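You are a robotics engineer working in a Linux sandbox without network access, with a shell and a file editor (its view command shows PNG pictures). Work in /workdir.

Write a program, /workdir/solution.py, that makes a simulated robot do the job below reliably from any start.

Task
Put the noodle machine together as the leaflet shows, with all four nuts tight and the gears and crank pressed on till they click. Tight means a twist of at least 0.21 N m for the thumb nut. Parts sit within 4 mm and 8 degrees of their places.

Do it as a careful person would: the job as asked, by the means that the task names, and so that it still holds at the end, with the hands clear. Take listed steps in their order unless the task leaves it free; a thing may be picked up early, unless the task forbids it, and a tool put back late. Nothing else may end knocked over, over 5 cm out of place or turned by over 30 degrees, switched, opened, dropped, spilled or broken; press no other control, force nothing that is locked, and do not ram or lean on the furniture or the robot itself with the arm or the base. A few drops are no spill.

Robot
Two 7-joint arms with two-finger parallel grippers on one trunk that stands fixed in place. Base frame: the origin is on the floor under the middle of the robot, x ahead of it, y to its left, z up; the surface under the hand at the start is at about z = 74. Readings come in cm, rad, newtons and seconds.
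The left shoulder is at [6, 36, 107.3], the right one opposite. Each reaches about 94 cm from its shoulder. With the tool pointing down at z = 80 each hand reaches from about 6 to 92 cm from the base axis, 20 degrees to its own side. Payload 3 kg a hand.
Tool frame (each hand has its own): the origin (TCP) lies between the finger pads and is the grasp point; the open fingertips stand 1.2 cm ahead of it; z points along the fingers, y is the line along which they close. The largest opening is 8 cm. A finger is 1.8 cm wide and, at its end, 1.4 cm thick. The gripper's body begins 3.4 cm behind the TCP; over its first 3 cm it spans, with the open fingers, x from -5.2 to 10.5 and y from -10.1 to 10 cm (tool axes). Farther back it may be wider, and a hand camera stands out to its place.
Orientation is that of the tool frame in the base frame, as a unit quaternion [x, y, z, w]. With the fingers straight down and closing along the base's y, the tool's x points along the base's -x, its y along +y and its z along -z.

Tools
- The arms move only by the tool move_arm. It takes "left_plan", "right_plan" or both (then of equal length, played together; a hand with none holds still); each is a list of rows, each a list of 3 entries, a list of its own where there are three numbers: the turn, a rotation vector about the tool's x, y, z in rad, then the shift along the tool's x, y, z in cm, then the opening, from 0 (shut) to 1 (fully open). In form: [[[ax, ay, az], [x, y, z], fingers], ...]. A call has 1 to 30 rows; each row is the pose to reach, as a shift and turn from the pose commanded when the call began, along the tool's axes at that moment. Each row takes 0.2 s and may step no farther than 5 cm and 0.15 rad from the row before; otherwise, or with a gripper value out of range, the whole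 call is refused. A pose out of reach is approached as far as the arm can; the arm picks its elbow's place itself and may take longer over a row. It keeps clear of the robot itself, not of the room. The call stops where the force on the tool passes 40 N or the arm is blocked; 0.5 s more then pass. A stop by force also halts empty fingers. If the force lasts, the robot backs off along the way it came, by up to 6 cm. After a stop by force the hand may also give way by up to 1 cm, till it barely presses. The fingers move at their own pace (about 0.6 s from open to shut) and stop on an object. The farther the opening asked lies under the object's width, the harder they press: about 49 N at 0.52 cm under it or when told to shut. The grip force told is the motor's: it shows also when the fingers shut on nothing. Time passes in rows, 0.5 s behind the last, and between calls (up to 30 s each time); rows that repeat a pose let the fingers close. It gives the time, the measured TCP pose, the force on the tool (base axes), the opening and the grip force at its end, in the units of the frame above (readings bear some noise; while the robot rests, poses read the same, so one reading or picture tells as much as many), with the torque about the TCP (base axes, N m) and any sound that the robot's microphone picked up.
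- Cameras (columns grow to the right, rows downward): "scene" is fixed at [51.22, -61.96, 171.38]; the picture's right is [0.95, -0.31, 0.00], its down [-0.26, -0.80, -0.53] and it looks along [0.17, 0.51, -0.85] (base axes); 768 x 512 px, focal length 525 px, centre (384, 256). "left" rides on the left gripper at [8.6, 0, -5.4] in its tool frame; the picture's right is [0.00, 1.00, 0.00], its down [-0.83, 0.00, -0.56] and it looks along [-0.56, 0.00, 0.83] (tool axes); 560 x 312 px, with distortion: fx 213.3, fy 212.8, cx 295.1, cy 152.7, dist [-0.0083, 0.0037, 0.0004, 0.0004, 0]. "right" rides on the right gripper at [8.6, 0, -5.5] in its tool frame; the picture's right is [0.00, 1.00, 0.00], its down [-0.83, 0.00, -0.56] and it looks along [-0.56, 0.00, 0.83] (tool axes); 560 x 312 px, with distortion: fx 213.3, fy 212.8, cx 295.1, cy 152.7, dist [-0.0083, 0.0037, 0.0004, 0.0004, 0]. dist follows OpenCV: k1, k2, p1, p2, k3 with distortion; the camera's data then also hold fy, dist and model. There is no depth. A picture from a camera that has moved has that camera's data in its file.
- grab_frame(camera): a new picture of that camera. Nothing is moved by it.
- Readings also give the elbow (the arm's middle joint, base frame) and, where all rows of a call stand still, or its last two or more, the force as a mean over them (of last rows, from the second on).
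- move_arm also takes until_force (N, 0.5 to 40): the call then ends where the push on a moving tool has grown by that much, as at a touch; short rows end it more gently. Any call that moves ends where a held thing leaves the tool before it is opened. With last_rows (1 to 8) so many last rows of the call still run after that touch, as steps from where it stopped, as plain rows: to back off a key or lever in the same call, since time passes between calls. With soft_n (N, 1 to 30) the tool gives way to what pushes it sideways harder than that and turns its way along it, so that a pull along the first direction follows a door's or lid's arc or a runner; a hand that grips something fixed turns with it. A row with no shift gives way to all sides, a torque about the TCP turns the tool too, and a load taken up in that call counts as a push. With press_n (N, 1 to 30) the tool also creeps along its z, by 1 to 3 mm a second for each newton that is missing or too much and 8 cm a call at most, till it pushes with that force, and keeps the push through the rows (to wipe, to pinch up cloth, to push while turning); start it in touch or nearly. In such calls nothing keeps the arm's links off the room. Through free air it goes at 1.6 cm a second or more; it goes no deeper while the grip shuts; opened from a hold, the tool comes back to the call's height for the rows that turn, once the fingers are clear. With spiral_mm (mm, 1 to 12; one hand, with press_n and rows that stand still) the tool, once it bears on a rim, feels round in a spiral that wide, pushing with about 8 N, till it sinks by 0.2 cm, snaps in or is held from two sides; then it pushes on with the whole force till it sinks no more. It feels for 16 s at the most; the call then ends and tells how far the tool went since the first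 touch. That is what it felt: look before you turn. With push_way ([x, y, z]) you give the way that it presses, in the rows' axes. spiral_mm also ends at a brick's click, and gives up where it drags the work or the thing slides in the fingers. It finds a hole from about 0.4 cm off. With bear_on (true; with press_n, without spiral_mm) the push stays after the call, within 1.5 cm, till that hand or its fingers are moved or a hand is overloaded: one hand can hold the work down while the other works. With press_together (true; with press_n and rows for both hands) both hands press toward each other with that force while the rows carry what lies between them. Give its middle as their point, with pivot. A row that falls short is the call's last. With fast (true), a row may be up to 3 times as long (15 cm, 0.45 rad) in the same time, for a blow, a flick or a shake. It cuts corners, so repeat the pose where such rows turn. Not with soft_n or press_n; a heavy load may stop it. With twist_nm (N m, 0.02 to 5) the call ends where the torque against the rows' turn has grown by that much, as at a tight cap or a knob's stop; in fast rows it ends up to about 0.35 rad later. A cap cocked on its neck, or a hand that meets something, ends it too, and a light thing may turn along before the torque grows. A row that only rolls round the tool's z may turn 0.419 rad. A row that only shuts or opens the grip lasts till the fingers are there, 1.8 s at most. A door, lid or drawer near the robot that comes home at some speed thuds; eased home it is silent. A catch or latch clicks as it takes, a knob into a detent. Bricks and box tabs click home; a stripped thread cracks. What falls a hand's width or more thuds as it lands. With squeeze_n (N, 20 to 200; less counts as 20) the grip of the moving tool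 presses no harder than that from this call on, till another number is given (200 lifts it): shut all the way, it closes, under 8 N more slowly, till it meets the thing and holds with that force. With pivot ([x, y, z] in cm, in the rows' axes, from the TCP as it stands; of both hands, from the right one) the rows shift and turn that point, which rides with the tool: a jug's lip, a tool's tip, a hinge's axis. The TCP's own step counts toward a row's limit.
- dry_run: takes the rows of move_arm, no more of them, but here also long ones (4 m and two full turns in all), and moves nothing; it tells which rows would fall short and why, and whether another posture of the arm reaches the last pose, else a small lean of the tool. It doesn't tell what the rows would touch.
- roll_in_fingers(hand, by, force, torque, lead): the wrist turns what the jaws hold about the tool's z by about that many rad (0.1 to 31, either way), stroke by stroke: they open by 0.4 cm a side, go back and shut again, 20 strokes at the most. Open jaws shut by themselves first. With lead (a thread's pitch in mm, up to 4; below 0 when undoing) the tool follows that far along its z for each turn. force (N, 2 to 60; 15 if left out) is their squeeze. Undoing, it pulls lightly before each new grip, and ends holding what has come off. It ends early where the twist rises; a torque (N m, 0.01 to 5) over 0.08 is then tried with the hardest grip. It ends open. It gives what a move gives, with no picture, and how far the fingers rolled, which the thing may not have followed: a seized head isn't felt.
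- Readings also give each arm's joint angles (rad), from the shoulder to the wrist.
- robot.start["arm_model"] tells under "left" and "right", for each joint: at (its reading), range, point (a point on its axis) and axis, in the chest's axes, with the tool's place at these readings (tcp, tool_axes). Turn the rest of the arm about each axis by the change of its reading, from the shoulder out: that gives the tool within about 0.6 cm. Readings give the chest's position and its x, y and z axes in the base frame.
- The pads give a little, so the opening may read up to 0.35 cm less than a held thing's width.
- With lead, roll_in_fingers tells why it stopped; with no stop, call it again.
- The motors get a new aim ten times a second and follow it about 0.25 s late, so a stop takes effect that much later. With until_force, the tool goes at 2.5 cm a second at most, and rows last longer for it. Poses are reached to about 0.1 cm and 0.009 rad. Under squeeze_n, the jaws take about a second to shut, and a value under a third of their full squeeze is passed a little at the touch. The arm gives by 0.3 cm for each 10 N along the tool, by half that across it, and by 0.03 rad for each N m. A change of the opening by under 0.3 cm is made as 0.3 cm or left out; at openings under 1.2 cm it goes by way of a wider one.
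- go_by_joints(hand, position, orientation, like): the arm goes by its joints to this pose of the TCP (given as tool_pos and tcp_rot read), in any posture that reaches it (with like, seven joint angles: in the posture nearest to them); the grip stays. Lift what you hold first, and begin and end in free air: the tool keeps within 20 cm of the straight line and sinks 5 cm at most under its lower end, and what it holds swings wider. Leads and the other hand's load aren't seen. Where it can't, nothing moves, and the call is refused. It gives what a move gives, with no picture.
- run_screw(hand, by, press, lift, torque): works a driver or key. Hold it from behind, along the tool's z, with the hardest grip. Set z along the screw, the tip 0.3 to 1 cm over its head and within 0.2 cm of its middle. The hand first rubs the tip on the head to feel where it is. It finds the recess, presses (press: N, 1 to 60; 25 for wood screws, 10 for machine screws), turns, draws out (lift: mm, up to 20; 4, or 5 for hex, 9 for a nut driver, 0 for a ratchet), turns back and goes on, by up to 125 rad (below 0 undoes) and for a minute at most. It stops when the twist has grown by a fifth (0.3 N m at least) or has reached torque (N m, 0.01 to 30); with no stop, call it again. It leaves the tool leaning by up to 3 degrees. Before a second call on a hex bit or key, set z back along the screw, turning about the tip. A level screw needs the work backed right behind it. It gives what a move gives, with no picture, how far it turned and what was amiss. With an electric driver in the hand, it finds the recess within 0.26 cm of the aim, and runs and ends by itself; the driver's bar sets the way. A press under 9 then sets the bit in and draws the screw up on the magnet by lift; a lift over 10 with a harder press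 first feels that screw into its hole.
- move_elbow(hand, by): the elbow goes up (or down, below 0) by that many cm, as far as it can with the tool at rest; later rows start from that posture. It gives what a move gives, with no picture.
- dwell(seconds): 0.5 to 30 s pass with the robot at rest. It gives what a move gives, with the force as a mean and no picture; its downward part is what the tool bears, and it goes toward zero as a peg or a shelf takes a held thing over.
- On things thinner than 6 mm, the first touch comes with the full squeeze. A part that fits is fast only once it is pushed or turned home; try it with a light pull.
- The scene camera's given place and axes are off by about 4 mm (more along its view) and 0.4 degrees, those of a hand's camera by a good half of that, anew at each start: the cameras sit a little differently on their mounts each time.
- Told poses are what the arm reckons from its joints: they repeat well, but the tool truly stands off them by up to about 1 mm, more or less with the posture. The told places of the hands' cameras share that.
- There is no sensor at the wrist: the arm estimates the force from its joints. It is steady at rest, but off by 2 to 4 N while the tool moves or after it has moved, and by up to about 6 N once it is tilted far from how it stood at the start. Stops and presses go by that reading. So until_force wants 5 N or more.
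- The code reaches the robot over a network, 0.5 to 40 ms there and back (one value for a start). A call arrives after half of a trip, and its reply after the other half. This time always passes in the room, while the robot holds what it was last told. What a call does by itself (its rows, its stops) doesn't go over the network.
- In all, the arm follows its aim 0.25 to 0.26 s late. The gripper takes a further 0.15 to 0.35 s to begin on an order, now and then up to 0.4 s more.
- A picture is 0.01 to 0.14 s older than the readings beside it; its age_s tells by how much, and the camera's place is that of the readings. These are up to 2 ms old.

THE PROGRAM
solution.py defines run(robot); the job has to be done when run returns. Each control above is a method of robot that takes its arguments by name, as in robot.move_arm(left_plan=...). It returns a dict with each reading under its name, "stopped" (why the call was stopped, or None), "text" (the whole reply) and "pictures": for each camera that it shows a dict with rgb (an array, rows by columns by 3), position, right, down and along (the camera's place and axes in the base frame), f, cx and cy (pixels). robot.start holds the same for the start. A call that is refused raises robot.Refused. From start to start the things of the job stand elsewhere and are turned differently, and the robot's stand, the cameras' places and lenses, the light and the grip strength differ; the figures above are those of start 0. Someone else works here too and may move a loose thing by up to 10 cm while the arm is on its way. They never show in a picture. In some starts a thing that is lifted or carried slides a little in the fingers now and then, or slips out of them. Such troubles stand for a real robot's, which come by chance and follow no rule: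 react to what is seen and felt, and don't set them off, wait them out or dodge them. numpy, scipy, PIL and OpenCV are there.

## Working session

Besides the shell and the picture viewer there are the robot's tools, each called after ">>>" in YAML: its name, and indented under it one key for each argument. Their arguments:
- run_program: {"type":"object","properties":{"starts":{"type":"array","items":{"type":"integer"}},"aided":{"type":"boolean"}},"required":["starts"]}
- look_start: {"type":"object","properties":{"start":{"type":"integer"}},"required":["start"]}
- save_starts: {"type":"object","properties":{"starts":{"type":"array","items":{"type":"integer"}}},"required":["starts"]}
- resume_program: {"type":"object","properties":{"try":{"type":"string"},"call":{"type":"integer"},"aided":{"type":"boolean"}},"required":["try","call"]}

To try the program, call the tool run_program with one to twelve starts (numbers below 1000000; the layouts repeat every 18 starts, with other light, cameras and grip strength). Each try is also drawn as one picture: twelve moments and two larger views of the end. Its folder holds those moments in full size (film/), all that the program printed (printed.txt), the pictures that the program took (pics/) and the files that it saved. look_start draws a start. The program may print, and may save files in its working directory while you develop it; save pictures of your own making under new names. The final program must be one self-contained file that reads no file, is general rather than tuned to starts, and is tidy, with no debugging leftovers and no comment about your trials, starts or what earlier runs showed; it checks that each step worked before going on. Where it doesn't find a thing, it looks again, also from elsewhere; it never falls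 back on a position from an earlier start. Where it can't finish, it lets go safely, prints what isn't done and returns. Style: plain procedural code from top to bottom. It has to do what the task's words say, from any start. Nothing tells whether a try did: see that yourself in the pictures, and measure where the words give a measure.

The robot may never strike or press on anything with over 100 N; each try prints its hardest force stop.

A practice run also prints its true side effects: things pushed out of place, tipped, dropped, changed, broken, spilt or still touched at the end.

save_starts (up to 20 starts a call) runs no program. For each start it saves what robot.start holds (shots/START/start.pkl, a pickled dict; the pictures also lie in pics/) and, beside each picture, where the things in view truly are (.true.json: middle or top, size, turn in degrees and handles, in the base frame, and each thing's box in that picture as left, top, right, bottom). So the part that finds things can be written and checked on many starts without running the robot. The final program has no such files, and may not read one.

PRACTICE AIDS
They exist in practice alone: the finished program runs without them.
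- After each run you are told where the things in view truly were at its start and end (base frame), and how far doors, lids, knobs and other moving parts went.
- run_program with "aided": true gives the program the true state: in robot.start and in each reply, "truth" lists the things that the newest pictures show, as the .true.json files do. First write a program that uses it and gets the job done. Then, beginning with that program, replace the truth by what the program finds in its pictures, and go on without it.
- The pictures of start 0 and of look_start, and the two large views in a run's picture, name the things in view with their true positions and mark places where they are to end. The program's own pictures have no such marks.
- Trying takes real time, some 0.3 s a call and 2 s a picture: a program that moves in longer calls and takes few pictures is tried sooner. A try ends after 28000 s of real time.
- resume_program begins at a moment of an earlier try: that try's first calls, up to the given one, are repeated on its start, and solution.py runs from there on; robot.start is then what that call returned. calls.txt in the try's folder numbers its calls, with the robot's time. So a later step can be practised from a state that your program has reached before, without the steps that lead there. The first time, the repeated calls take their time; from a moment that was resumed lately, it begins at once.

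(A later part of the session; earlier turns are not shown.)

```bash
cd /workdir/dev; cat src/50_moving.py src/60_finding.py
```

```text
# ------------------------------------------------------------------ moving

class Mishap(Exception):
    """Something has not worked out, so the step has to be tried anew."""


def call(name, **arguments):
    try:
        reply = getattr(STATE['robot'], name)(**arguments)
    except STATE['robot'].Refused as refusal:
        raise Mishap(refusal)
    STATE['readings'].update(reply)
    STATE['clicked'] |= 'snap' in reply['text']
    return reply


def reading(hand, name):
    return np.array(STATE['readings'][f'{hand}_{name}'])


def tool(hand):
    return pose(reading(hand, 'tool_pos'), Rotation.from_quat(reading(hand, 'tcp_rot')).as_matrix())


def look(hand):
    shot = call('grab_frame', camera=hand)['pictures'][hand]
    return make_picture(shot, reading(hand, 'tool_pos'), reading(hand, 'grip_width'), HANDS[hand]['lens'])


def as_rows(hand, steps):
    return {hand + '_plan': [[rotvec(T).tolist(), T[:3, 3].tolist(), HANDS[hand]['opening'] / 8] for T in steps]}


def play(hand, steps, **options):
    """One call of the arm, with poses given from where the tool stands. Returns why it stopped."""
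    return call('move_arm', **as_rows(hand, steps), **options)['stopped']


def set_fingers(hand, opening):
    HANDS[hand]['opening'] = float(np.clip(opening, 0, 8))
    play(hand, [np.eye(4)] * 3, squeeze_n=60)


SHORT = 'the arm fell short'


def follow(hand, path, **options):
    """Take the tool along poses. Returns why it did not get to the last one, or None."""
    path = path + path[-1:] * 2
    for first in range(0, len(path), 20):
        stretch = path[first:first + 20]
        stopped = play(hand, [inverse(tool(hand)) @ T for T in stretch], **options)
        off, turned = apart(tool(hand), stretch[-1])
        if stopped or off > 0.8 or turned > 2:
            return stopped or SHORT
    return None


def between(hand, start, goal, step):
    """Poses on the straight way to a goal, turning the way round that the wrist can."""
    a, b = attitude(hand, start)[0], attitude(hand, goal)[0]
    count, path = int(max(apart(start, goal)[0] / step, np.linalg.norm(b - a) / 0.11)) + 1, []
    for share in np.arange(1, count) / count:
        tilt_x, tilt_y, yaw = a + share * (b - a)
        position = start[:3, 3] + share * (goal - start)[:3, 3]
        path.append(nudge(np.r_[position, tilt_x, tilt_y, 0]) @ spin('z', np.degrees(yaw)) @ DOWN)
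    return path + [goal]


def within_reach(hand, T, spare=0.5):
    for _ in range(200):
        if slack(hand, T) > spare:
            break
        T = pose(-0.1 * unit((T[:3, 3] - SHOULDERS[hand]) * (1, 1, 0))) @ T
    return T


def move(hand, goal, step=1.5):
    """Go straight to a pose through free air."""
    stopped = follow(hand, between(hand, tool(hand), goal, step))
    if stopped == SHORT:
        stopped = follow(hand, between(hand, tool(hand), goal, step))
    if stopped:
        raise Mishap(stopped)


def feel(hand, goal, force=8, step=0.4):
    """Go gently toward a pose until the hand touches something. Returns how far short it stays."""
    way = unit((goal - tool(hand))[:3, 3])
    follow(hand, between(hand, tool(hand), goal, step), until_force=force)
    return (goal - tool(hand))[:3, 3] @ way


def push(hand, way, force, farther=0, **options):
    """Press along a direction of the room, maybe aim a little farther still, and ease off again.
    Returns the pose that the tool had under the force."""
    way = way @ tool(hand)[:3, :3]
    stopped = play(hand, [np.eye(4)] * 8, press_n=force, push_way=way.tolist(), **options)
    pressed = tool(hand)
    if not stopped:
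        aims = [0.3, 0.6, 0.9, 1, 1, 1] * (farther > 0)
        play(hand, [pose(way * farther * aim) for aim in aims] + [pose(way * -0.025 * force)] * 2)
    return pressed


def at_height(hand, T, height):
    return within_reach(hand, shift(z=height - T[2, 3]) @ T)


def clear_height(hand, solids, T, floor, points):
    """The lowest height, from a floor up, over which solids on the tool keep clear of things."""
    heights = np.r_[np.arange(table() + 31, floor, -1.5), floor]
    blocked = (height for height in heights if gap(solids, at_height(hand, T, height), points) < 1.4)
    return next(blocked, floor - 1.5) + 1.5


def route(hand, goal):
    """The way to a pose over everything in between. A load is carried no higher than need be."""
    start, goal, points = tool(hand), within_reach(hand, goal), obstacles(None)
    solids = np.vstack([HAND, fingers(HANDS[hand]['opening']), fingers(reading(hand, 'grip_width'))])
    floor = max(table() + 7, start[2, 3], goal[2, 3])
    if STATE['load'] and hand == STATE['hand']:
        solids = np.vstack([solids, moved(STATE['load']['held'], STATE['load']['model']['solids'])])
        floor = table() + 7
    way = [start] + between(hand, start, goal, 2)
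    heights = maximum_filter1d([clear_height(hand, solids, T, floor, points) for T in way], 11)
    heights[[0, -1]] = np.maximum(heights[[0, -1]], (start[2, 3], goal[2, 3]))
    heights = np.minimum(np.maximum.accumulate(heights), np.maximum.accumulate(heights[::-1])[::-1])
    changes, path = np.diff(heights, prepend=0, append=0) != 0, [start]
    corners = [at_height(hand, way[k], heights[k]) for k in np.flatnonzero(changes[:-1] | changes[1:])]
    for corner in corners + [goal]:
        if max(apart(path[-1], corner)) > 0.01:
            step = 4 if abs(corner - path[-1])[2, 3] < 0.1 and corner[2, 3] > table() + 12 else 2
            path += [within_reach(hand, T) for T in between(hand, path[-1], corner, step)]
    return path


def can_follow(hand, path):
    """Whether the arm's joints allow a path, without moving."""
    poses = [path[int(k)] for k in np.linspace(0, len(path) - 1, 30)]
    rows = as_rows(hand, [inverse(tool(hand)) @ T for T in poses])
    return 'short' not in call('dry_run', **rows)['text']


def go(hand, goal, opening=None):
    """Travel to a pose. Unless that is to take over a load, the other hand makes way."""
    if hand != STATE['hand'] and not STATE['load']:
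        park(STATE['hand'])
        STATE['hand'] = hand
    if opening is not None:
        HANDS[hand]['opening'] = opening
    stopped = follow(hand, route(hand, goal))
    if stopped:
        raise Mishap(stopped)


def park(hand):
    go(hand, shift(50, 42 * np.sign(SHOULDERS[hand][1]), table() + 34) @ DOWN)


def viewpoint(hand, target, away, yaw, lean):
    """The pose of the tool from which its camera looks at a point."""
    turn = spin('z', yaw) @ spin('y', -lean) @ DOWN
    return pose(target) @ turn @ LENS @ shift(z=-away) @ inverse(CAMERAS[hand])


def look_from(hand, poses):
    """Pictures from these poses of the tool, or from as near to them as reach and room allow."""
    pictures = []
    for T in poses:
        T = within_reach(hand, T, 2.5)
        try:
            go(hand, at_height(hand, T, clear_height(hand, whole_hand(8), T, T[2, 3], obstacles(None))), 8)
        except Mishap as mishap:
            print(f'on the way to a viewpoint: {mishap}')
        pictures.append(look(hand))
    return pictures


# ------------------------------------------------------------------ finding the things

AREAS = {'right': (50, -62, 98, 2), 'left': (50, 2, 98, 62)}
SEEN = 0.45             # a part counts as seen where this share of its edges shows


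def table_views(hand):
    y = 28 * np.sign(SHOULDERS[hand][1])
    return [shift(x, y, table() + height) @ spin('y', tilt) @ DOWN
            for x, height, tilt in ((66, 30, 15), (64, 18, 15), (78, 18, 5))]


def survey(hand):
    """Picture the table and the frame, and calibrate the hand's camera on the frame."""
    side, lens = np.sign(SHOULDERS[hand][1]), HANDS[hand]['lens']
    pictures = look_from(hand, table_views(hand))
    for x, y in ((66, 4), (60, 12), (72, -4)):
        views = pictures + look_from(hand, [shift(x, side * y, table() + 30) @ spin('y', 15) @ DOWN])
        lens['mount'] = CAMERAS[hand]
        lens['mount'] = find_mount(views)
        frame = guess_frame([views[0], views[-1]], STATE['frame'])
        middle = apply(frame, (-1.5, 0, 8))
        views += look_from(hand, [viewpoint(hand, middle + (0, 3, 0), away, side * yaw, lean) for away, yaw, lean in (
            (22, 0, 15), (21, 0, -30), (22, -90, -20), (24, -90, 15), (22, 70, -15))])
        HANDS[hand]['frame'], merit = calibrate(views, frame)
        note(f'survey {hand} {merit:.2f}', HANDS[hand]['frame'])
        if merit > 0.5:
            return pictures
    raise Mishap('the frame is not to be found')


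def assign(parts, found):
    """Give lost parts the best sightings that no other part accounts for."""
    for merit, kind, T in sorted(found, key=lambda entry: -entry[0]):
        lost = [part for part in parts if part['kind'] == kind and part['T'] is None]
        if lost and merit > SEEN and not any(overlap(MODELS[kind], T, *other) for other in others(None)):
            lost[0]['T'] = T
            note(f'spotted {kind} {merit:.2f}', T)


def find_everything():
    """Find the frame and the parts. The table is known to be bare between the small parts."""
    pictures = {hand: survey(hand) for hand in ('right', 'left')}
    STATE['frame'] = HANDS['right']['frame']
    long_parts = [part for part in PARTS if part['kind'].endswith(('roller', 'strap'))]
    small_parts = [part for part in PARTS if not part['kind'].endswith(('roller', 'strap'))]
    for hand, parts in (('left', long_parts), ('right', small_parts)):
        counts = Counter(part['kind'] for part in parts)
        assign(parts, [sighting for kind, count in counts.items()
                       for sighting in sightings(kind, pictures[hand], AREAS[hand], table(), blockers(None), count)])
    corners = [part['T'][:3, 3] for part in small_parts if part['T'] is not None]
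    corners += list(apply(STATE['frame'], lattice((-11.5, 15), span(9.8), [0])))
    STATE['bare'] = cv2.convexHull(np.float32(corners)[:, :2].copy())


def nearest_hand(point):
    return min(SHOULDERS, key=lambda hand: np.linalg.norm(point - SHOULDERS[hand]))


def measure(part, pictures):
    """Measure a resting part once more. Where the pictures show that it is gone, it is lost."""
    before = part['T']
    T, merit = fit_about(part['model'], before, pictures, (1.2, 1.2, 0.1, 0.5, 0.5, 15), blockers(part), AROUND)
    note(f"close {part['kind']} {merit:.2f}", inverse(before) @ T, pictures[0], T)
    borne_out = merit > SEEN or merit > 0.33 and apart(before, T)[0] < 0.4
    part.update(T=T if borne_out else None, last=before)


def inspect(part, spot):
    """Look at a spot from three sides for a lost part, which may have pushed its neighbours."""
    hand = nearest_hand(spot)
    pictures = look_from(hand, [viewpoint(hand, spot, 16, yaw, 0) for yaw in (70, 0, -70)])
    for other in PARTS:
        if other['T'] is not None and not other['fitted'] and np.linalg.norm(other['T'][:3, 3] - spot) < 8:
            measure(other, pictures)
    area = (*(spot[:2] - 2.5), *(spot[:2] + 2.5))
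    assign([part], identify(part['kind'], pictures, area, table(), blockers(None)))
    [note(f"inspect {part['kind']}", spot_pose, picture, part['T']) for picture in pictures for spot_pose in [pose(spot)]]


def search(part):
    """Look for a lost part: round where it was last, then all over the table."""
    rounds = [(hand, table_views(hand), AREAS[hand]) for hand in AREAS]
    if 'last' in part:
        last = part['last'][:3, 3] * (1, 1, 0) + (table() + 2) * UP
        hand = nearest_hand(last)
        views = [viewpoint(hand, last, 27, yaw, -15) for yaw in (-45, 0, 45)]
        rounds.insert(0, (hand, views, (*(last[:2] - 16), *(last[:2] + 16))))
        rounds.sort(key=lambda entry: entry[0] != hand)
    for hand, views, area in rounds:
        pictures = look_from(hand, views)
        [note(f"search {part['kind']}", None, picture) for picture in pictures]
        for picture in pictures:
            picture['open'] = free_of(picture, [*moved(picture['tool'], fingers(8)), *np.vstack(blockers(None))])
        for T, _ in guesses(part['model'], part['model']['rests'], pictures, area, table(), blockers(None), 3):
            inspect(part, middle_of(part['model'], T))
            if part['T'] is not None:
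                return
    part['missing'] = True
    print(f"a {part['kind']} is not to be found")


def look_closely(hand, part):
    """Measure a part just before taking it. Returns how it lies off from what was known."""
    measure(part, [look(hand)])
    if part['T'] is None:
        raise Mishap('it is not where it was')
    return part['T'] @ inverse(part['last'])


SLIDES = [shift(x=x, z=z) @ spin('y', angle) for x, z, angle in (
    (0.6, 0, 0), (-0.6, 0, 0), (0, 0.5, 0), *((0, 0, side * angle) for angle in (7, 16, 28) for side in SIDES))]


def measure_load(hand):
    """Measure how the held part sits in the fingers, where it may have slid or turned, and tell
    whether it could be made out. The grooves in the pads hold an upright round part in their middle."""
    part, picture = STATE['load'], look(hand)
    centred = part['model']['turns'] is ROUND and abs(part['held'][2, 2]) > 0.99
    T, merit = fit_about(part['model'], picture['tool'] @ part['held'], [picture],
                         (0.04 if centred else 0.5, 0.05, 0.3, 0.7, 4, 0.7), blockers(part),
                         SLIDES[2 * centred:], picture['tool'])
    note(f"held {part['kind']} {merit:.2f}", inverse(picture['tool']) @ T @ inverse(part['held']), picture, T)
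    if merit > 0.3:
        part['held'] = inverse(picture['tool']) @ T
    return merit > 0.3


def check_seat(hand, part):
    """Make sure by pictures that a part sits in its seat; if not, it counts as loose or lost."""
    seat, pictures = part['T'], []
    for turn in (0, 25):
        pictures += look_from(hand, [shift(z=4) @ tool(hand) @ spin('z', turn)]) if turn else [look(hand)]
        T, merit = fit(part['model'], seat, pictures, (0.5, 0.5, 0.5, 4, 4, 4), blockers(part))
        note(f"seat {part['kind']} {merit:.2f}", inverse(seat) @ T, pictures[-1], T)
        off, turned = apart(T, pose(part.get('proud', 0) * UP) @ seat)
        if merit > 0.35 and off < 0.35 + 0.4 * (part['kind'] == 'nut') and turned < 5:
            return
    part.update(T=T if merit > SEEN else None, last=seat, fitted=False)
    raise Mishap('it does not sit right')
```

```bash
cd /workdir/dev; cat src/70_job.py; cat hook.py
```

```text
# ------------------------------------------------------------------ handling the parts

def grips(hand, width):
    return max(0.15, width - 0.45) < reading(hand, 'grip_width') < width + 0.3


def check_grip(hand):
    if not grips(hand, STATE['load']['width']):
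        raise Mishap('it has slipped')


def reach_in(hand, T, width):
    """Bring the fingers gently round a part and shut them. Tells whether they hold it."""
    if feel(hand, T @ shift(z=-3.5)) > 0.3 or feel(hand, T) > 0.3:
        raise Mishap('the fingers met something on their way in')
    set_fingers(hand, 0)
    note(f"gripped {reading(hand, 'finger_force')}", inverse(T) @ tool(hand))
    if grips(hand, width):
        return True
    set_fingers(hand, max(width, reading(hand, 'grip_width')) + PLAY)
    return False


def take(carry):
    """Look at the part from close by, take it and lift it. Tells whether it lay as planned."""
    part, hand, grasp = carry['part'], carry['hand'], carry['grasp']
    go(hand, carry['take'] @ shift(z=-STANDOFF), grasp['width'] + PLAY)
    T = look_closely(hand, part) @ carry['take']
    off = apart(T, carry['take'])[0]
    if off > 0.8 or off > 0.12 and strain(hand, T) + crowding(T, grasp['width'], obstacles(part), {}) == np.inf:
        return False
    part.update(home=part['T'], T=None, held=inverse(grasp['tool']), width=grasp['width'])
    if not reach_in(hand, T, grasp['width']):
        raise Mishap('the fingers did not close on it as they should')
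    STATE['load'] = part
    move(hand, shift(z=3) @ tool(hand), 0.8)
    check_grip(hand)
    return True


def hand_over(carry):
    """Hold the load out where both arms can get to, and take it with the other hand."""
    part, pinch, grasp = carry['part'], carry['giver']['grasp'], carry['grasp']
    giver, taker, back = carry['giver']['hand'], carry['hand'], shift(z=-2 * STANDOFF)
    HANDS[taker]['opening'] = grasp['width'] + PLAY
    for T in meetings(carry, obstacles(None)):
        target = T @ carry['taker']
        if can_follow(taker, route(taker, target @ back) + between(taker, target @ back, target, 4)):
            if can_follow(giver, route(giver, T)):
                break
    else:
        raise Mishap('the hands cannot meet')
    go(giver, T)
    check_grip(giver)
    measure_load(giver)
    T = tool(giver) @ part['held'] @ pinch['tool'] @ carry['taker']
    T, free = HANDS[taker]['frame'] @ inverse(HANDS[giver]['frame']) @ T, taker
    try:
        go(taker, T @ back)
        if not reach_in(taker, T, grasp['width']):
            raise Mishap('the other hand did not get hold of it')
        STATE['hand'], free = taker, giver
        part.update(home=None, held=inverse(grasp['tool']), width=grasp['width'])
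        set_fingers(giver, pinch['width'] + PLAY)
    finally:
        draw_back(free, 2 * STANDOFF)
        park(free)
    check_grip(taker)


def release(hand, T, play):
    """Leave the load at a pose."""
    part, STATE['load'] = STATE['load'], None
    part['T'] = T
    set_fingers(hand, part['width'] + play)


def draw_back(hand, by=STANDOFF):
    move(hand, tool(hand) @ shift(z=-2.5), 0.8)
    move(hand, within_reach(hand, tool(hand) @ shift(z=2.5 - by)))


def set_down(hand, T):
    """Stand the load on the table, or lay it back on its rest."""
    part = STATE['load']
    go(hand, shift(z=4) @ T @ inverse(part['held']))
    check_grip(hand)
    measure_load(hand)
    move(hand, within_reach(hand, shift(z=1.5) @ T @ inverse(part['held'])))
    feel(hand, shift(z=-0.3) @ T @ inverse(part['held']), force=6, step=0.15)
    release(hand, T, PLAY)
    draw_back(hand)


def put_away(hand):
    """Put the load back where it lay or, if it has been turned over since, on a spare place."""
    part, points = STATE['load'], obstacles(None)
    if part['home'] is not None:
        return set_down(hand, part['home'])
    grasp = dict(tool=inverse(part['held']), width=part['width'])
    for place in spare_places(part, part['model']['upright'], tool(hand)[:3, 3], points):
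        cost, T = best_hold(hand, part, grasp, place, points)
        if cost < np.inf:
            return set_down(hand, T @ part['held'])
    raise Mishap('there is no place to put it down')


def drag_nearer(part):
    """Draw a strap that lies out of reach along its rest, with the shut fingertips on its top."""
    hand = nearest_hand(part['T'][:3, 3])
    for looked in (False, True):
        out = part['T'][:3, 1] * np.sign(part['T'][:3, 1] @ (part['T'][:3, 3] - SHOULDERS[hand]))
        top = pose(apply(part['T'], (0, 0, 0.8)) - 0.2 * out) @ spin('z', np.degrees(np.arctan2(out[1], out[0])))
        touches = [top @ spin('y', -lean) @ spin('z', 180) @ DOWN @ shift(0.9, 0, -1.2) for lean in (40, 45, 50, 55)]
        touch = next((T for T in touches if slack(hand, T) > 0.5), touches[-1])
        if slack(hand, touch) < -1:
            raise Mishap('it lies out of reach')
        if not looked:
            go(hand, shift(z=3) @ touch @ shift(z=-5), 8)
            look_closely(hand, part)
    set_fingers(hand, 0)
    move(hand, shift(z=1.5) @ touch)
    feel(hand, shift(z=-0.3) @ touch, force=6, step=0.15)
    step = -out @ tool(hand)[:3, :3]
    play(hand, [pose(step * 0.45 * k) for k in range(1, 11)], press_n=7, push_way=(-UP @ tool(hand)[:3, :3]).tolist())
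    part['T'] = pose(out * ((tool(hand) - touch)[:3, 3] @ out)) @ part['T']
    move(hand, shift(z=4) @ tool(hand))


# ------------------------------------------------------------------ fitting the parts

# How far over its seat a part stops when it is merely put on, and how much more it may be.
STOPS = {'roller': (0, 0.6), 'keeper': (0, 0.25), 'strap': (0, 0.25), 'nut': (0.68, 0.25),
         'gear': (0, 0.6), 'crank': (0, 0.6), 'chute': (0, 0.3)}
CLICKING = ('gear', 'crank')
PITCH = 0.1 / (2 * np.pi)       # how far a nut sinks for each rad


def check_load(hand, goal, carry):
    """Measure the load, and make sure that it can still be seated as it sits in the fingers."""
    part = carry['part']
    check_grip(hand)
    if not measure_load(hand) and not part['mishaps']:
        raise Mishap('it cannot be made out in the fingers')
    T = goal @ inverse(part['held'])
    slid, turned = apart(part['held'], inverse(carry['grasp']['tool']))
    if slid > 0.3 or turned > 3:
        if strain(hand, T) + crowding(T, part['width'], obstacles(part), carry['goal']) == np.inf:
            raise Mishap('it has slid too far in the fingers')


def insert(hand, goal, carry):
    """Feel the load into its seat. After a miss, measure it again and aim a little to the side."""
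    part, way = carry['part'], carry['goal']['way']
    out, (stop, leeway) = unit(way), STOPS[part['kind'].split()[-1]]
    across = np.array([unit(np.cross(out, axis)) for axis in ((1, 0, 0), np.cross(out, (1, 0, 0)))])
    for aside in ((0, 0), (0, 0), (0.12, 0), (-0.12, 0), (0, 0.12), (0, -0.12)):
        check_load(hand, goal, carry)
        target = pose(stop * out + aside @ across) @ goal @ inverse(part['held'])
        move(hand, pose(way - (stop + 0.6) * out) @ target)
        beyond = 0 if 'roller' in part['kind'] else 0.25
        short = feel(hand, pose(-beyond * out) @ target, force=7, step=0.3) - beyond
        check_grip(hand)
        note(f'short {short:.2f}', inverse(target) @ tool(hand))
        if short > leeway and 'roller' not in part['kind']:
            short = (push(hand, -out, 10, spiral_mm=2) - target)[:3, 3] @ out
            check_grip(hand)
            note(f'spiral {short:.2f}', inverse(target) @ tool(hand))
        if -0.6 < short < leeway:
            return
        move(hand, pose(way - (stop + short) * out) @ tool(hand), 0.5)
    raise Mishap('it does not go into its seat')


def press_home(hand, way):
    """Press a gear or the crank on, harder and harder, until it clicks."""
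    for force, farther in ((15, 0), (23, 0), (30, 0), (30, 0.25), (30, 0.5)):
        if not STATE['clicked']:
            push(hand, -unit(way), force, farther)
            note(f'pressed {force} {farther}', tool(hand))
    if not STATE['clicked']:
        raise Mishap('it does not click')


def turn_nut(nut, by, torque):
    """Turn a nut on by an angle in rad, or till the twist reaches a torque; tells if it has."""
    hand = nut['hand']
    grip = nut['grip'] @ shift(z=-nut['proud'])
    grip = grip @ spin('z', np.degrees(attitude(hand, grip)[1] - 1.5))
    HANDS[hand]['opening'] = 4
    if apart(tool(hand), grip)[0] > 1:
        go(hand, grip @ shift(z=-3))
    move(hand, grip, 0.6)
    reply = call('roll_in_fingers', hand=hand, by=by, lead=1, torque=torque, force=30)
    note(f"turned {by} {torque} {reply['stopped']} {attitude(hand, tool(hand))[1]:.2f}", inverse(grip) @ tool(hand))
    rolled = re.search(r'rolled: (\S+)', reply['text'])
    nut['proud'] = max(0, nut['proud'] - PITCH * float(rolled[1] if rolled else 0))
    return 'twist' in (reply['stopped'] or '')


def fit_part(carry):
    """Seat the load and let it go. A nut is run down, but not yet tightened."""
    hand, part, seat = carry['hand'], carry['part'], carry['goal']
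    goal = HANDS[hand]['frame'] @ inverse(STATE['frame']) @ carry['leave'] @ inverse(carry['grasp']['tool'])
    go(hand, pose(seat['way']) @ goal @ inverse(part['held']))
    STATE['clicked'] = False
    try:
        insert(hand, goal, carry)
        if part['kind'].endswith(CLICKING):
            press_home(hand, seat['way'])
    except Mishap:
        follow(hand, between(hand, tool(hand), pose(seat['way']) @ goal @ inverse(part['held']), 0.5))
        raise
    release(hand, pose((seat['T'] - goal)[:3, 3] * UP) @ goal, RELEASE)
    part['fitted'] = True
    if part['kind'] == 'nut':
        part.update(hand=hand, grip=goal @ carry['grasp']['tool'], proud=STOPS['nut'][0])
        set_fingers(hand, 4)
        for _ in range(3):
            turn_nut(part, 12, 0.08)
    draw_back(hand)
    if not part['kind'].endswith(CLICKING):
        check_seat(hand, part)


def tighten(nut, torque, by, calls):
    """Turn a nut until the twist reaches a torque; tells whether it has."""
    for _ in range(calls):
        try:
            if turn_nut(nut, by, torque):
                draw_back(nut['hand'], 4)
                return True
        except Mishap as mishap:
            print(f'nut: {mishap}')
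            recover()
    recover()
    return False


def tighten_nuts():
    """Make both nuts of a strap snug and only then tight, since one alone would tilt the strap.
    A last short twist gives them a margin. Tells whether all four are tight."""
    nuts = [part for part in PARTS if part['kind'] == 'nut']
    for side in SIDES:
        pair = [nut for nut in nuts if side * apply(inverse(STATE['frame']), nut['T'][:3, 3])[1] > 0]
        for nut in pair:
            tighten(nut, 0.08, 12, 6)
        for nut in pair[::-1]:
            nut['tight'] = tighten(nut, 0.25, 6, 6)
        for nut in pair:
            nut['tight'] |= tighten(nut, 0.36, 3, 1)
    return all(nut['tight'] for nut in nuts)


# ------------------------------------------------------------------ the job

def recover():
    """After a mishap: put away what is still held, and get the hand into free air."""
    for attempt in range(4):
        hand, part = STATE['hand'], STATE['load']
        try:
            if part and grips(hand, part['width']) and attempt < 3:
                return put_away(hand)
            if part and grips(hand, part['width']):
                feel(hand, shift(z=table() - tool(hand)[2, 3]) @ tool(hand), force=6)
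                set_fingers(hand, part['width'] + PLAY)
            if part:
                part['last'], STATE['load'] = tool(hand), None
            return draw_back(hand, 4)
        except Mishap as mishap:
            print(f'while making good: {mishap}')


def carry_out(carry):
    if take(carry.get('giver', carry)):
        if 'giver' in carry:
            hand_over(carry)
        if 'way' in carry['goal']:
            fit_part(carry)
        else:
            set_down(carry['hand'], carry['leave'] @ inverse(carry['grasp']['tool']))


def advance(kind, seat):
    """Bring a part of a kind one carry nearer to its seat. Tells whether there was a way to."""
    loose = [part for part in PARTS if part['kind'] == kind and not part['fitted']]
    for part in PARTS:
        needed = part['kind'] == kind and all(other['T'] is None for other in loose)
        if part['T'] is None and (needed or not part.get('missing')):
            search(part)
    loose = [part for part in loose if part['T'] is not None]
    carry = plan(loose, seat)
    if carry is None and kind == 'strap' and loose:
        drag_nearer(min(loose, key=lambda part: part['T'][0, 3]))
        return True
    carry = carry or plan_clearing(loose)
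    if carry is None:
        return False
    note(f"plan {carry['part']['kind']} {carry['hand']} {carry['cost']:.1f} {'giver' in carry} {'way' in carry['goal']}", carry['leave'])
    try:
        carry_out(carry)
    except Mishap:
        carry['part']['mishaps'].update((leg['hand'], id(leg['grasp'])) for leg in (carry, carry.get('giver')) if leg)
        raise
    return True


def do_step(kind, T, way):
    """Fit one more part of a kind. Tells whether that worked."""
    fitted = sum(part['fitted'] for part in PARTS)
    for _ in range(14):
        try:
            if not advance(kind, seat_of(kind, T, way)):
                return False
        except Mishap as mishap:
            print(f'{kind}: {mishap}')
            recover()
        if sum(part['fitted'] for part in PARTS) > fitted:
            return True
    return False


def begin(robot):
    STATE.update(robot=robot, readings=dict(robot.start), frame=shift(70, 0, 74), hand='left', load=None, clicked=False)
    HANDS.update({hand: dict(lens=dict(mount=CAMERAS[hand]), opening=8) for hand in SHOULDERS})
    PARTS[:] = [dict(kind=kind, model=MODELS[kind], T=None, fitted=False, mishaps=Counter()) for kind, _, _ in STEPS]


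def assemble():
    """Go through the leaflet's steps in their order, as far as they work."""
    find_everything()
    for kind, T, way in STEPS:
        if kind == 'red gear' and not tighten_nuts() or not do_step(kind, T, way):
            break


def run(robot):
    begin(robot)
    for action in (assemble, lambda: park(STATE['hand'])):
        try:
            action()
        except Mishap as mishap:
            print(mishap)
    undone = [f"fit a {part['kind']}" for part in PARTS if not part['fitted']]
    undone += ['tighten a nut' for part in PARTS if part['kind'] == 'nut' and not part.get('tight')]
    print('not done: ' + ', '.join(undone) if undone else 'the noodle machine is put together')


# ---- development hook: logging, saved pictures and states (not part of the final program)
import sys, pickle, time, traceback, os
np.set_printoptions(precision=2, suppress=True, linewidth=200)
LOG = dict(n=0, pics=0, file=open('log.txt', 'w'))
def log(*a): print(*a, file=LOG['file'], flush=True)
def six(T): return np.r_[T[:3, 3], np.degrees(rotvec(T))]
def slim(p): return {k: p[k] for k in ('tool', 'lens', 'opening', 'dist', 'focal', 'centre')} | dict(image=np.clip(p['image'], 0, 255).astype(np.uint8))
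def bare(part): return {k: v for k, v in part.items() if k != 'model'}
def note(text, T=None, picture=None, fitted=None):
    tag = ''
    if picture is not None:
        LOG['pics'] += 1; tag = f"p{LOG['pics']}"; os.makedirs('dev', exist_ok=True)
        pickle.dump(dict(text=text, picture=slim(picture), T=fitted, parts=[bare(p) for p in PARTS], frame=STATE['frame'], hand=STATE['hand'],
                         frames={h: HANDS[h].get('frame') for h in HANDS}, truth=STATE['readings'].get('truth')), open(f"dev/{LOG['pics']:03d}.pkl", 'wb'))
    log(f"[{LOG['n']} {STATE['readings']['clock']:.0f}s]", text, '' if T is None else six(T), 'w', reading(STATE['hand'], 'grip_width'), tag)
def extra(r):
    return ' | '.join(l for l in r['text'].split('\n') if l and not l.startswith(('stops so far', 'hardest press', 'clock', 'left_', 'right_', 'chest', 'left joints allow', 'right joints allow', 'picture')))
_call = call
LIMIT = dict(real=4200, start=time.time())
def call(name, **kw):
    if time.time() - LIMIT['start'] > LIMIT['real']: log('WATCHDOG'); os._exit(0)
    LOG['n'] += 1; r = _call(name, **kw); e = extra(r) if name != 'grab_frame' else ''; h = STATE['hand']
    if e and 'as much as was asked' not in e or 'heard' in e: log(f"   [{LOG['n']}]", name, reading(h, 'tool_pos'), reading(h, 'ft_force'), reading(h, 'grip_width'), e[:260])
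    return r
_print = print
def print(*a, **k):
    if 'file' in k: return _print(*a, **k)
    _print('PRINT', *a, file=LOG['file'], flush=True); LOG['said'] = LOG.get('said', 0) + 1
    if LOG['said'] <= 3 or 'done' in str(a[0]) or 'together' in str(a[0]): _print(str(a[0])[:90], flush=True)
def save_state(tag):
    pickle.dump(dict(n=LOG['n'], state={k: v for k, v in STATE.items() if k not in ('robot', 'readings', 'load')}, hands=HANDS, parts=[bare(p) for p in PARTS]), open(f'state_{tag}.pkl', 'wb'))
    log(f"== state {tag} at call {LOG['n']} cpu {time.process_time():.0f}")
def load_state(robot, path):
    path = path.replace("..", "/workdir/runs")
    begin(robot); s = pickle.load(open(path, 'rb')); STATE.update(s['state']); HANDS.update(s['hands']); LOG['n'] = s['n']
    PARTS[:] = [dict(p, model=MODELS[p['kind']]) for p in s['parts']]
_do_step = do_step
def do_step(*step):
    save_state(sum(p['fitted'] for p in PARTS)); return _do_step(*step)
import signal
def _alarm(*a):
    log('WATCHDOG alarm'); traceback.print_stack(file=LOG['file']); LOG['file'].flush(); os._exit(0)
signal.signal(signal.SIGALRM, _alarm)
def limit(seconds):
    LIMIT.update(real=seconds, start=time.time()); signal.alarm(int(seconds) + 60)
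limit(7000)
```

```bash
cd /workdir/dev; cat t27.py; echo ------; cat pv.py; echo ------; cat mock.py; echo -----; cat build.sh lg.sh ed.py; echo ----; cat t24.py; echo; cat u4.py; cat kin.py | head -70
```

```text
from mock import *
import glob,sol
def load(path):
    r=Fake();begin(r);s=pickle.load(open(path,'rb'));STATE.update(s['state']);HANDS.update(s['hands']);PARTS[:]=[dict(p,model=MODELS[p['kind']],mishaps=Counter()) for p in s['parts']];return r
def fallen(path):
    kind=path.split('fallen_')[1][:-4].replace('_',' ');load(path)
    return kind,[p for p in PARTS if p['kind']==kind and p['T'] is not None and p['T'][2,2]<0.98][-1]
if __name__=='__main__':
  for path in sorted(glob.glob('../runs/027_*/state_fallen_*.pkl')):
    kind,part=fallen(path);m=part['model'];pts=obstacles(part);st=where_it_lies(part,part['T'])
    seat=seat_of(*next(s for s in STEPS if s[0]==kind));seat['T']=shift(x=100)@seat['T'];t=time.time();c=plan_rescue(part,st,seat,pts)
    print(path[12:-4].replace('/state_fallen',''),middle_of(m,part['T']).round(),'up',part['T'][2,:3].round(1),'holds',len(holds_at(part,m['pinches'],st,pts)),c and (c['hand'],'giver' in c,round(float(c['cost']),1),c['goal']['T'][:2,3].round(),c['goal']['T'][2,2].round(1)),round(time.time()-t),'s',flush=True)
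------
"""pv.py RUN idxlist [ncols] [crop] : show the hook's saved pictures with the fitted model"""
from ot import *
import sys,glob
def get(run,i):
    d=pickle.load(open(f'/workdir/runs/{run}/dev/{i:03d}.pkl','rb'));d['picture']['image']=d['picture']['image'].astype(np.float32)
    d['kind']=next((k for k in MODELS if k in d['text']),None);return d
def restore(d):
    STATE.update(frame=d['frame'],hand=d['hand']);PARTS[:]=[dict(p,model=MODELS[p['kind']]) for p in d['parts']]
def show(d,label='',crop=True,s=2,T=None,size=(420,300)):
    im=canvas(d['picture'],s);T=d['T'] if T is None else T
    if T is not None:
        overlay(im,d['picture'],MODELS[d['kind']],T,s=s)
        if crop:
            c=(project(d['picture'],apply(inverse(camera(d['picture'])),[T[:3,3]]))[0][0]*s).astype(int)
            x=np.clip(c[0]-size[0]//2,0,im.shape[1]-size[0]);y=np.clip(c[1]-size[1]//2,0,im.shape[0]-size[1]);im=im[y:y+size[1],x:x+size[0]].copy()
    return vw.lab(im,f"{label} {d['text']}")
if __name__=='__main__':
    crop=len(sys.argv)<5
    vw.tile([show(get(sys.argv[1],i),i,crop,2 if crop else 1) for i in eval(sys.argv[2])],int(sys.argv[3]))
------
"""mock.py: the job's logic on a perfect fake robot (no vision). usage: mock.py layouts [tips]"""
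from ot import *
import sys,sol
LAY={**pickle.load(open('lay0.pkl','rb')),**pickle.load(open('lay1.pkl','rb'))}
class Fake:
    class Refused(Exception): pass
    def __init__(s):
        s.T={'left':shift(65,24,106)@DOWN,'right':shift(51,-22,111)@DOWN};s.w={'left':8,'right':8};s.t=0;s.start=s.out();s.trace=[];s.n=0
    def out(s,text='',stopped=None):
        d=dict(text=text,stopped=stopped,clock=s.t)
        for h,T in s.T.items(): d.update({h+'_tool_pos':T[:3,3],h+'_tcp_rot':Rotation.from_matrix(T[:3,:3]).as_quat(),h+'_grip_width':s.w[h],h+'_finger_force':0})
        return d
    def move_arm(s,left_plan=None,right_plan=None,**o):
        h,rows=('left',left_plan) if left_plan else ('right',right_plan);assert 1<=len(rows)<=30;T0=s.T[h];prev=np.eye(4);s.n+=1
        for r in rows:
            T=nudge(np.r_[r[1],r[0]]);d,a=apart(prev,T);assert d<=5 and a<=8.59,(d,a);prev=T;s.t+=.2
            if slack(h,T0@T)<-.3: print('   SHORT',h,six(T0@T),slack(h,T0@T))
            s.trace.append((h,T0@T,STATE['load'] is not None))
        s.t+=.5;s.T[h]=T0@prev;w=rows[-1][2]*8
        s.w[h]=w if w>0 else (s.w[h]-PLAY if s.w[h]>PLAY and s.closing.get(h) else s.w[h]);s.closing[h]=w>0
        return s.out('snap' if o.get('press_n',0)>20 else '')
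    closing={}
    def dry_run(s,**k): return dict(text='every row is in reach',stopped=None)
    def roll_in_fingers(s,hand,by,lead,torque,force): s.t+=40;s.n+=1;return s.out('fingers rolled: 12.0','twist')
sol.note=lambda text,T=None,*a: LOGS.append(text+(f' {T[:2,3].round()}' if T is not None else '')) if text.startswith('plan') and (VERB or 'True' not in text.split()[-1] or 'True' in text.split()[-2]) else None
sol.look=lambda hand:None
def _measure(part,pictures): part['last']=part['T']
sol.measure=_measure;sol.measure_load=lambda hand:True;sol.check_seat=lambda h,p:None
def setup(s):
    r=Fake();begin(r);STATE['frame']=old_frame(s)
    for h in HANDS: HANDS[h]['frame']=STATE['frame']
    PARTS[:]=[dict(kind=k,model=MODELS[k],T=T if 'roller' not in k else pose(T[:3,3])@spin('z',yaw(T))@LYING,fitted=False,mishaps=Counter()) for q,k,T in LAY[s]]
    pts=np.vstack([p['T'][:2,3] for p in PARTS if 'roller' not in p['kind'] and p['kind']!='strap']+[apply(STATE['frame'],[(x,y,0) for x in(-11.5,15) for y in(-9.8,9.8)])[:,:2]])
    STATE['bare']=cv2.convexHull(pts.astype(np.float32));return r
VERB=False;LOGS=[]
if __name__=='__main__':
  for s in eval(sys.argv[1]):
    r=setup(s);LOGS[:]=[];t=time.time();sol.find_everything=lambda:None
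    assemble();park(STATE['hand'])
    print(s,'cpu',round(time.time()-t),'robot',round(r.t),'calls',r.n,'fitted',sum(p['fitted'] for p in PARTS),LOGS,flush=True)
-----
#!/bin/sh
cd /workdir/dev && cat src/[0-9]*.py > sol.py && cat sol.py "$@" > ../solution.py
#!/bin/sh
# lg.sh RUN from to : compact log
sed -e 's/the commanded pose is now the measured one//; s/(the readings are from after the stop)//; s/the force on the tool passed its limit at/FORCE/; s/stopped in row/row/; s/the held thing left the tool/LEFT/; s/ hand)//; s/  */ /g; s/\[ /[/g; s/ \]/]/g' /workdir/runs/$1/log.txt | sed -n "/$2/,/$3/p" | cut -c1-${4:-170}
def sub(path, old, new):
    path = '/workdir/dev/src/' + path if '/' not in path else path
    s = open(path).read(); assert s.count(old) == 1, (path, old[:70], s.count(old)); open(path, 'w').write(s.replace(old, new))
def cut(path, first, last, new):
    """replace from the start of `first` up to (not including) `last`"""
    path = '/workdir/dev/src/' + path if '/' not in path else path
    s = open(path).read(); assert s.count(first) == 1, (first, s.count(first)); a = s.index(first); b = s.index(last, a + 1) if last else len(s)
    open(path, 'w').write(s[:a] + new + s[b:])
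----
"""rescue planning on fallen parts: t24.py seed count [kinds]"""
from mock import *
import mock
rng=np.random.default_rng(int(sys.argv[1]))
kinds=sys.argv[3].split(',') if len(sys.argv)>3 else ['nut','short keeper','long keeper','red gear','small gear','crank','chute','strap','grooved roller']
for it in range(int(sys.argv[2])):
  for kind in kinds:
    m=MODELS[kind]
    for ri,rest in enumerate(m['rests']):
        if ri==0: continue
        s=int(rng.integers(18));r=setup(s);first=max(i for i,st in enumerate(STEPS) if st[0]==kind)
        for i,(k,T,w) in enumerate(STEPS[:first]):
            p=next(p for p in PARTS if p['kind']==k and not p['fitted']);p.update(T=STATE['frame']@T,fitted=True)
        part=next(p for p in PARTS if p['kind']==kind and not p['fitted']);home=part['T'][:2,3]
        for _ in range(300):
            xy=home+rng.normal(0,5,2);T=shift(*xy,74)@spin('z',rng.uniform(0,360))@rest
            if xy[0]>55 and gap(m['solids'],shift(z=2)@T,obstacles(part)+2*UP)>0.1: break
        part['T']=T;room=gap(m['solids'],shift(z=2)@T,obstacles(part)+2*UP);LOGS[:]=[];t=time.time();STATE['hand']='right'
        ok=do_step(*STEPS[first])
        print(s,kind,ri,xy.round(),f'room {room:.1f}','OK' if ok else 'FAIL','cpu',round(time.time()-t),[l[5:].replace(kind,'').replace('False False','T').replace('True False','H').replace('True True','HS') for l in LOGS],flush=True)

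def upset(part, rng):
    """dev: carry a part to a free place, tilt it and let it fall"""
    model, points = part['model'], obstacles(part); start = where_it_lies(part, part['T'])
    holds = [h for h in holds_at(part, model['grasps'], start, points) if h[1] == 'right']
    if not holds: return False
    mode = rng.choice(['over', 'over', 'side']) if 'keeper' not in part['kind'] else rng.choice(['over', 'side'])
    _, hand, grasp, T = max(holds, key=lambda h: (h[2]['tool'][0, 2] if mode == 'over' else 0) - 0.02 * h[0])
    near = np.array([rng.uniform(58, 80), rng.uniform(-42, -20), 0])
    spot = next(spare_places(part, model['upright'], near, points, 1.95))['T'][:3, 3]
    solids = np.vstack([whole_hand(grasp['width']), moved(inverse(grasp['tool']), model['solids'])])
    for h in np.arange(7, 16):
        tilts = [spin('y', 88)] if mode == 'over' else [spin('x', 65), spin('x', -65)]
        opts = [pose(spot + h * UP) @ spin('z', y) @ t @ DOWN for y in range(0, 360, 20) for t in tilts]
        opts = [o for o in opts if strain(hand, o) < 3 and gap(solids, o, points) > 0.8]
        if opts: break
    else: return False
    if not take(dict(part=part, hand=hand, grasp=grasp, take=T)): return False
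    go(hand, min(opts, key=lambda o: strain(hand, o)))
    up = (tool(hand) @ part['held'])[2, 2]
    set_fingers(hand, 8); log('== DROPPED', part['kind'], mode, 'up', round(up, 2), 'at', tool(hand)[:3, 3])
    part['last'], STATE['load'] = tool(hand), None
    draw_back(hand, 4)
    return True
def truth(kind):
    return [(x['name'], np.round(x['centre'], 1).tolist(), x.get('tilt')) for x in STATE['readings'].get('truth') or [] if kind.split()[-1] in x['name']]
def run(robot):
    limit(3300)
    begin(robot); find_everything()
    rng = np.random.default_rng(int(abs(robot.start['pictures']['scene']['rgb'].astype(int).sum())))
    kinds = ['nut'] + list(rng.permutation(['nut', 'short keeper', 'long keeper', 'red gear', 'small gear', 'crank', 'chute', 'black gear', 'short keeper'])); out = []
    for kind in kinds:
        if STATE['readings']['clock'] > 1000 or time.time() - LIMIT['start'] > 2400: break
        try:
            parts = [p for p in PARTS if p['kind'] == kind and p['T'] is not None and p['T'][2, 2] > 0.99]
            part = parts[rng.integers(len(parts))]; save_state(kind.replace(' ', '_'))
            if not upset(part, rng): log('no upset', kind); continue
            story = kind
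            for _ in range(5):
                try:
                    for p in PARTS:
                        if p['T'] is None and not p.get('missing'): search(p)
                    if part['T'] is None: story += ' LOST'; break
                    log('== IS', kind, 'up', part['T'][2, :3], middle_of(part['model'], part['T']), truth(kind)); story += f" up={part['T'][2, 2]:.1f}"
                    if part['T'][2, 2] > 0.98: break
                    save_state('fallen_' + kind.replace(' ', '_'))
                    seat = seat_of(*next(s for s in STEPS if s[0] == kind)); seat['T'] = shift(x=100) @ seat['T']
                    carry = plan_rescue(part, where_it_lies(part, part['T']), seat, obstacles(part)) or plan_clearing([part])
                    if carry is None: story += ' NOPLAN'; break
                    story += ' H' if 'giver' in carry else ' T'; note(f"plan {kind} {carry['hand']} {'giver' in carry}", carry['leave'])
                    if take(carry.get('giver', carry)):
                        if 'giver' in carry: hand_over(carry)
                        set_down(carry['hand'], carry['leave'] @ inverse(carry['grasp']['tool']))
                        carry['part'].update(last=carry['part']['T'], T=None); inspect(carry['part'], middle_of(carry['part']['model'], carry['part']['last']))
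                except Mishap as mishap:
                    print(f'{kind}: {mishap}'); story += ' M'; recover()
            out.append(story); log('== STORY', story)
        except Mishap as mishap:
            print(f'{kind}: {mishap}'); recover()
        except Exception:
            log(traceback.format_exc()); out.append('CRASH ' + kind); STATE['load'] = None
    _print('; '.join(out))
import numpy as np,pickle
from scipy.spatial.transform import Rotation as Rot
from scipy.optimize import least_squares
st=pickle.load(open('/workdir/shots/0/start.pkl','rb'))
M=st['arm_model']; CH=np.array(st['chest position'])
DOWN = np.diag([-1.0, 1.0, -1.0])
def Rz(d): return Rot.from_euler('z', d, degrees=True).as_matrix()
def Ry(d): return Rot.from_euler('y', d, degrees=True).as_matrix()
def Rx(d): return Rot.from_euler('x', d, degrees=True).as_matrix()
def fk(h,q,pts=False):
    m=M[h];R=np.eye(3);t=np.zeros(3);P=[]
    for i in range(7):
        a=np.array(m['axis'][i]);a/=np.linalg.norm(a);p=np.array(m['point'][i])
        P.append(R@p+t+CH)
        Ri=Rot.from_rotvec(a*(q[i]-m['at'][i])).as_matrix()
        t=t+R@(p-Ri@p);R=R@Ri
    if pts: return np.array(P)
    return R@np.array(m['tcp'])+t+CH,R@np.array(m['tool_axes']).T
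def ik(h,p,R,q0=None,w=0.02):
    m=M[h];q0=np.array(m['at']) if q0 is None else np.array(q0);lo,hi=np.array(m['range']).T
    def f(q):
        a,b=fk(h,q);return np.r_[a-p,30*Rot.from_matrix(b.T@R).as_rotvec(),w*(q-q0)]
    r=least_squares(f,np.clip(q0,lo+1e-3,hi-1e-3),bounds=(lo,hi))
    return r.x,np.linalg.norm(r.fun[:6])
if __name__=='__main__':
    for h in ('left','right'):
        print(fk(h,np.zeros(7),True).round(2),fk(h,np.zeros(7)))
    R=Ry(-90)@DOWN@Rz(180)
    for x in range(86,100,2):
        for yaw in (20,):
            print(x,ik('right',np.array([x,-10,88]),Rz(yaw)@R,[0.3,1,0,1,0,2.5,-3]))
```

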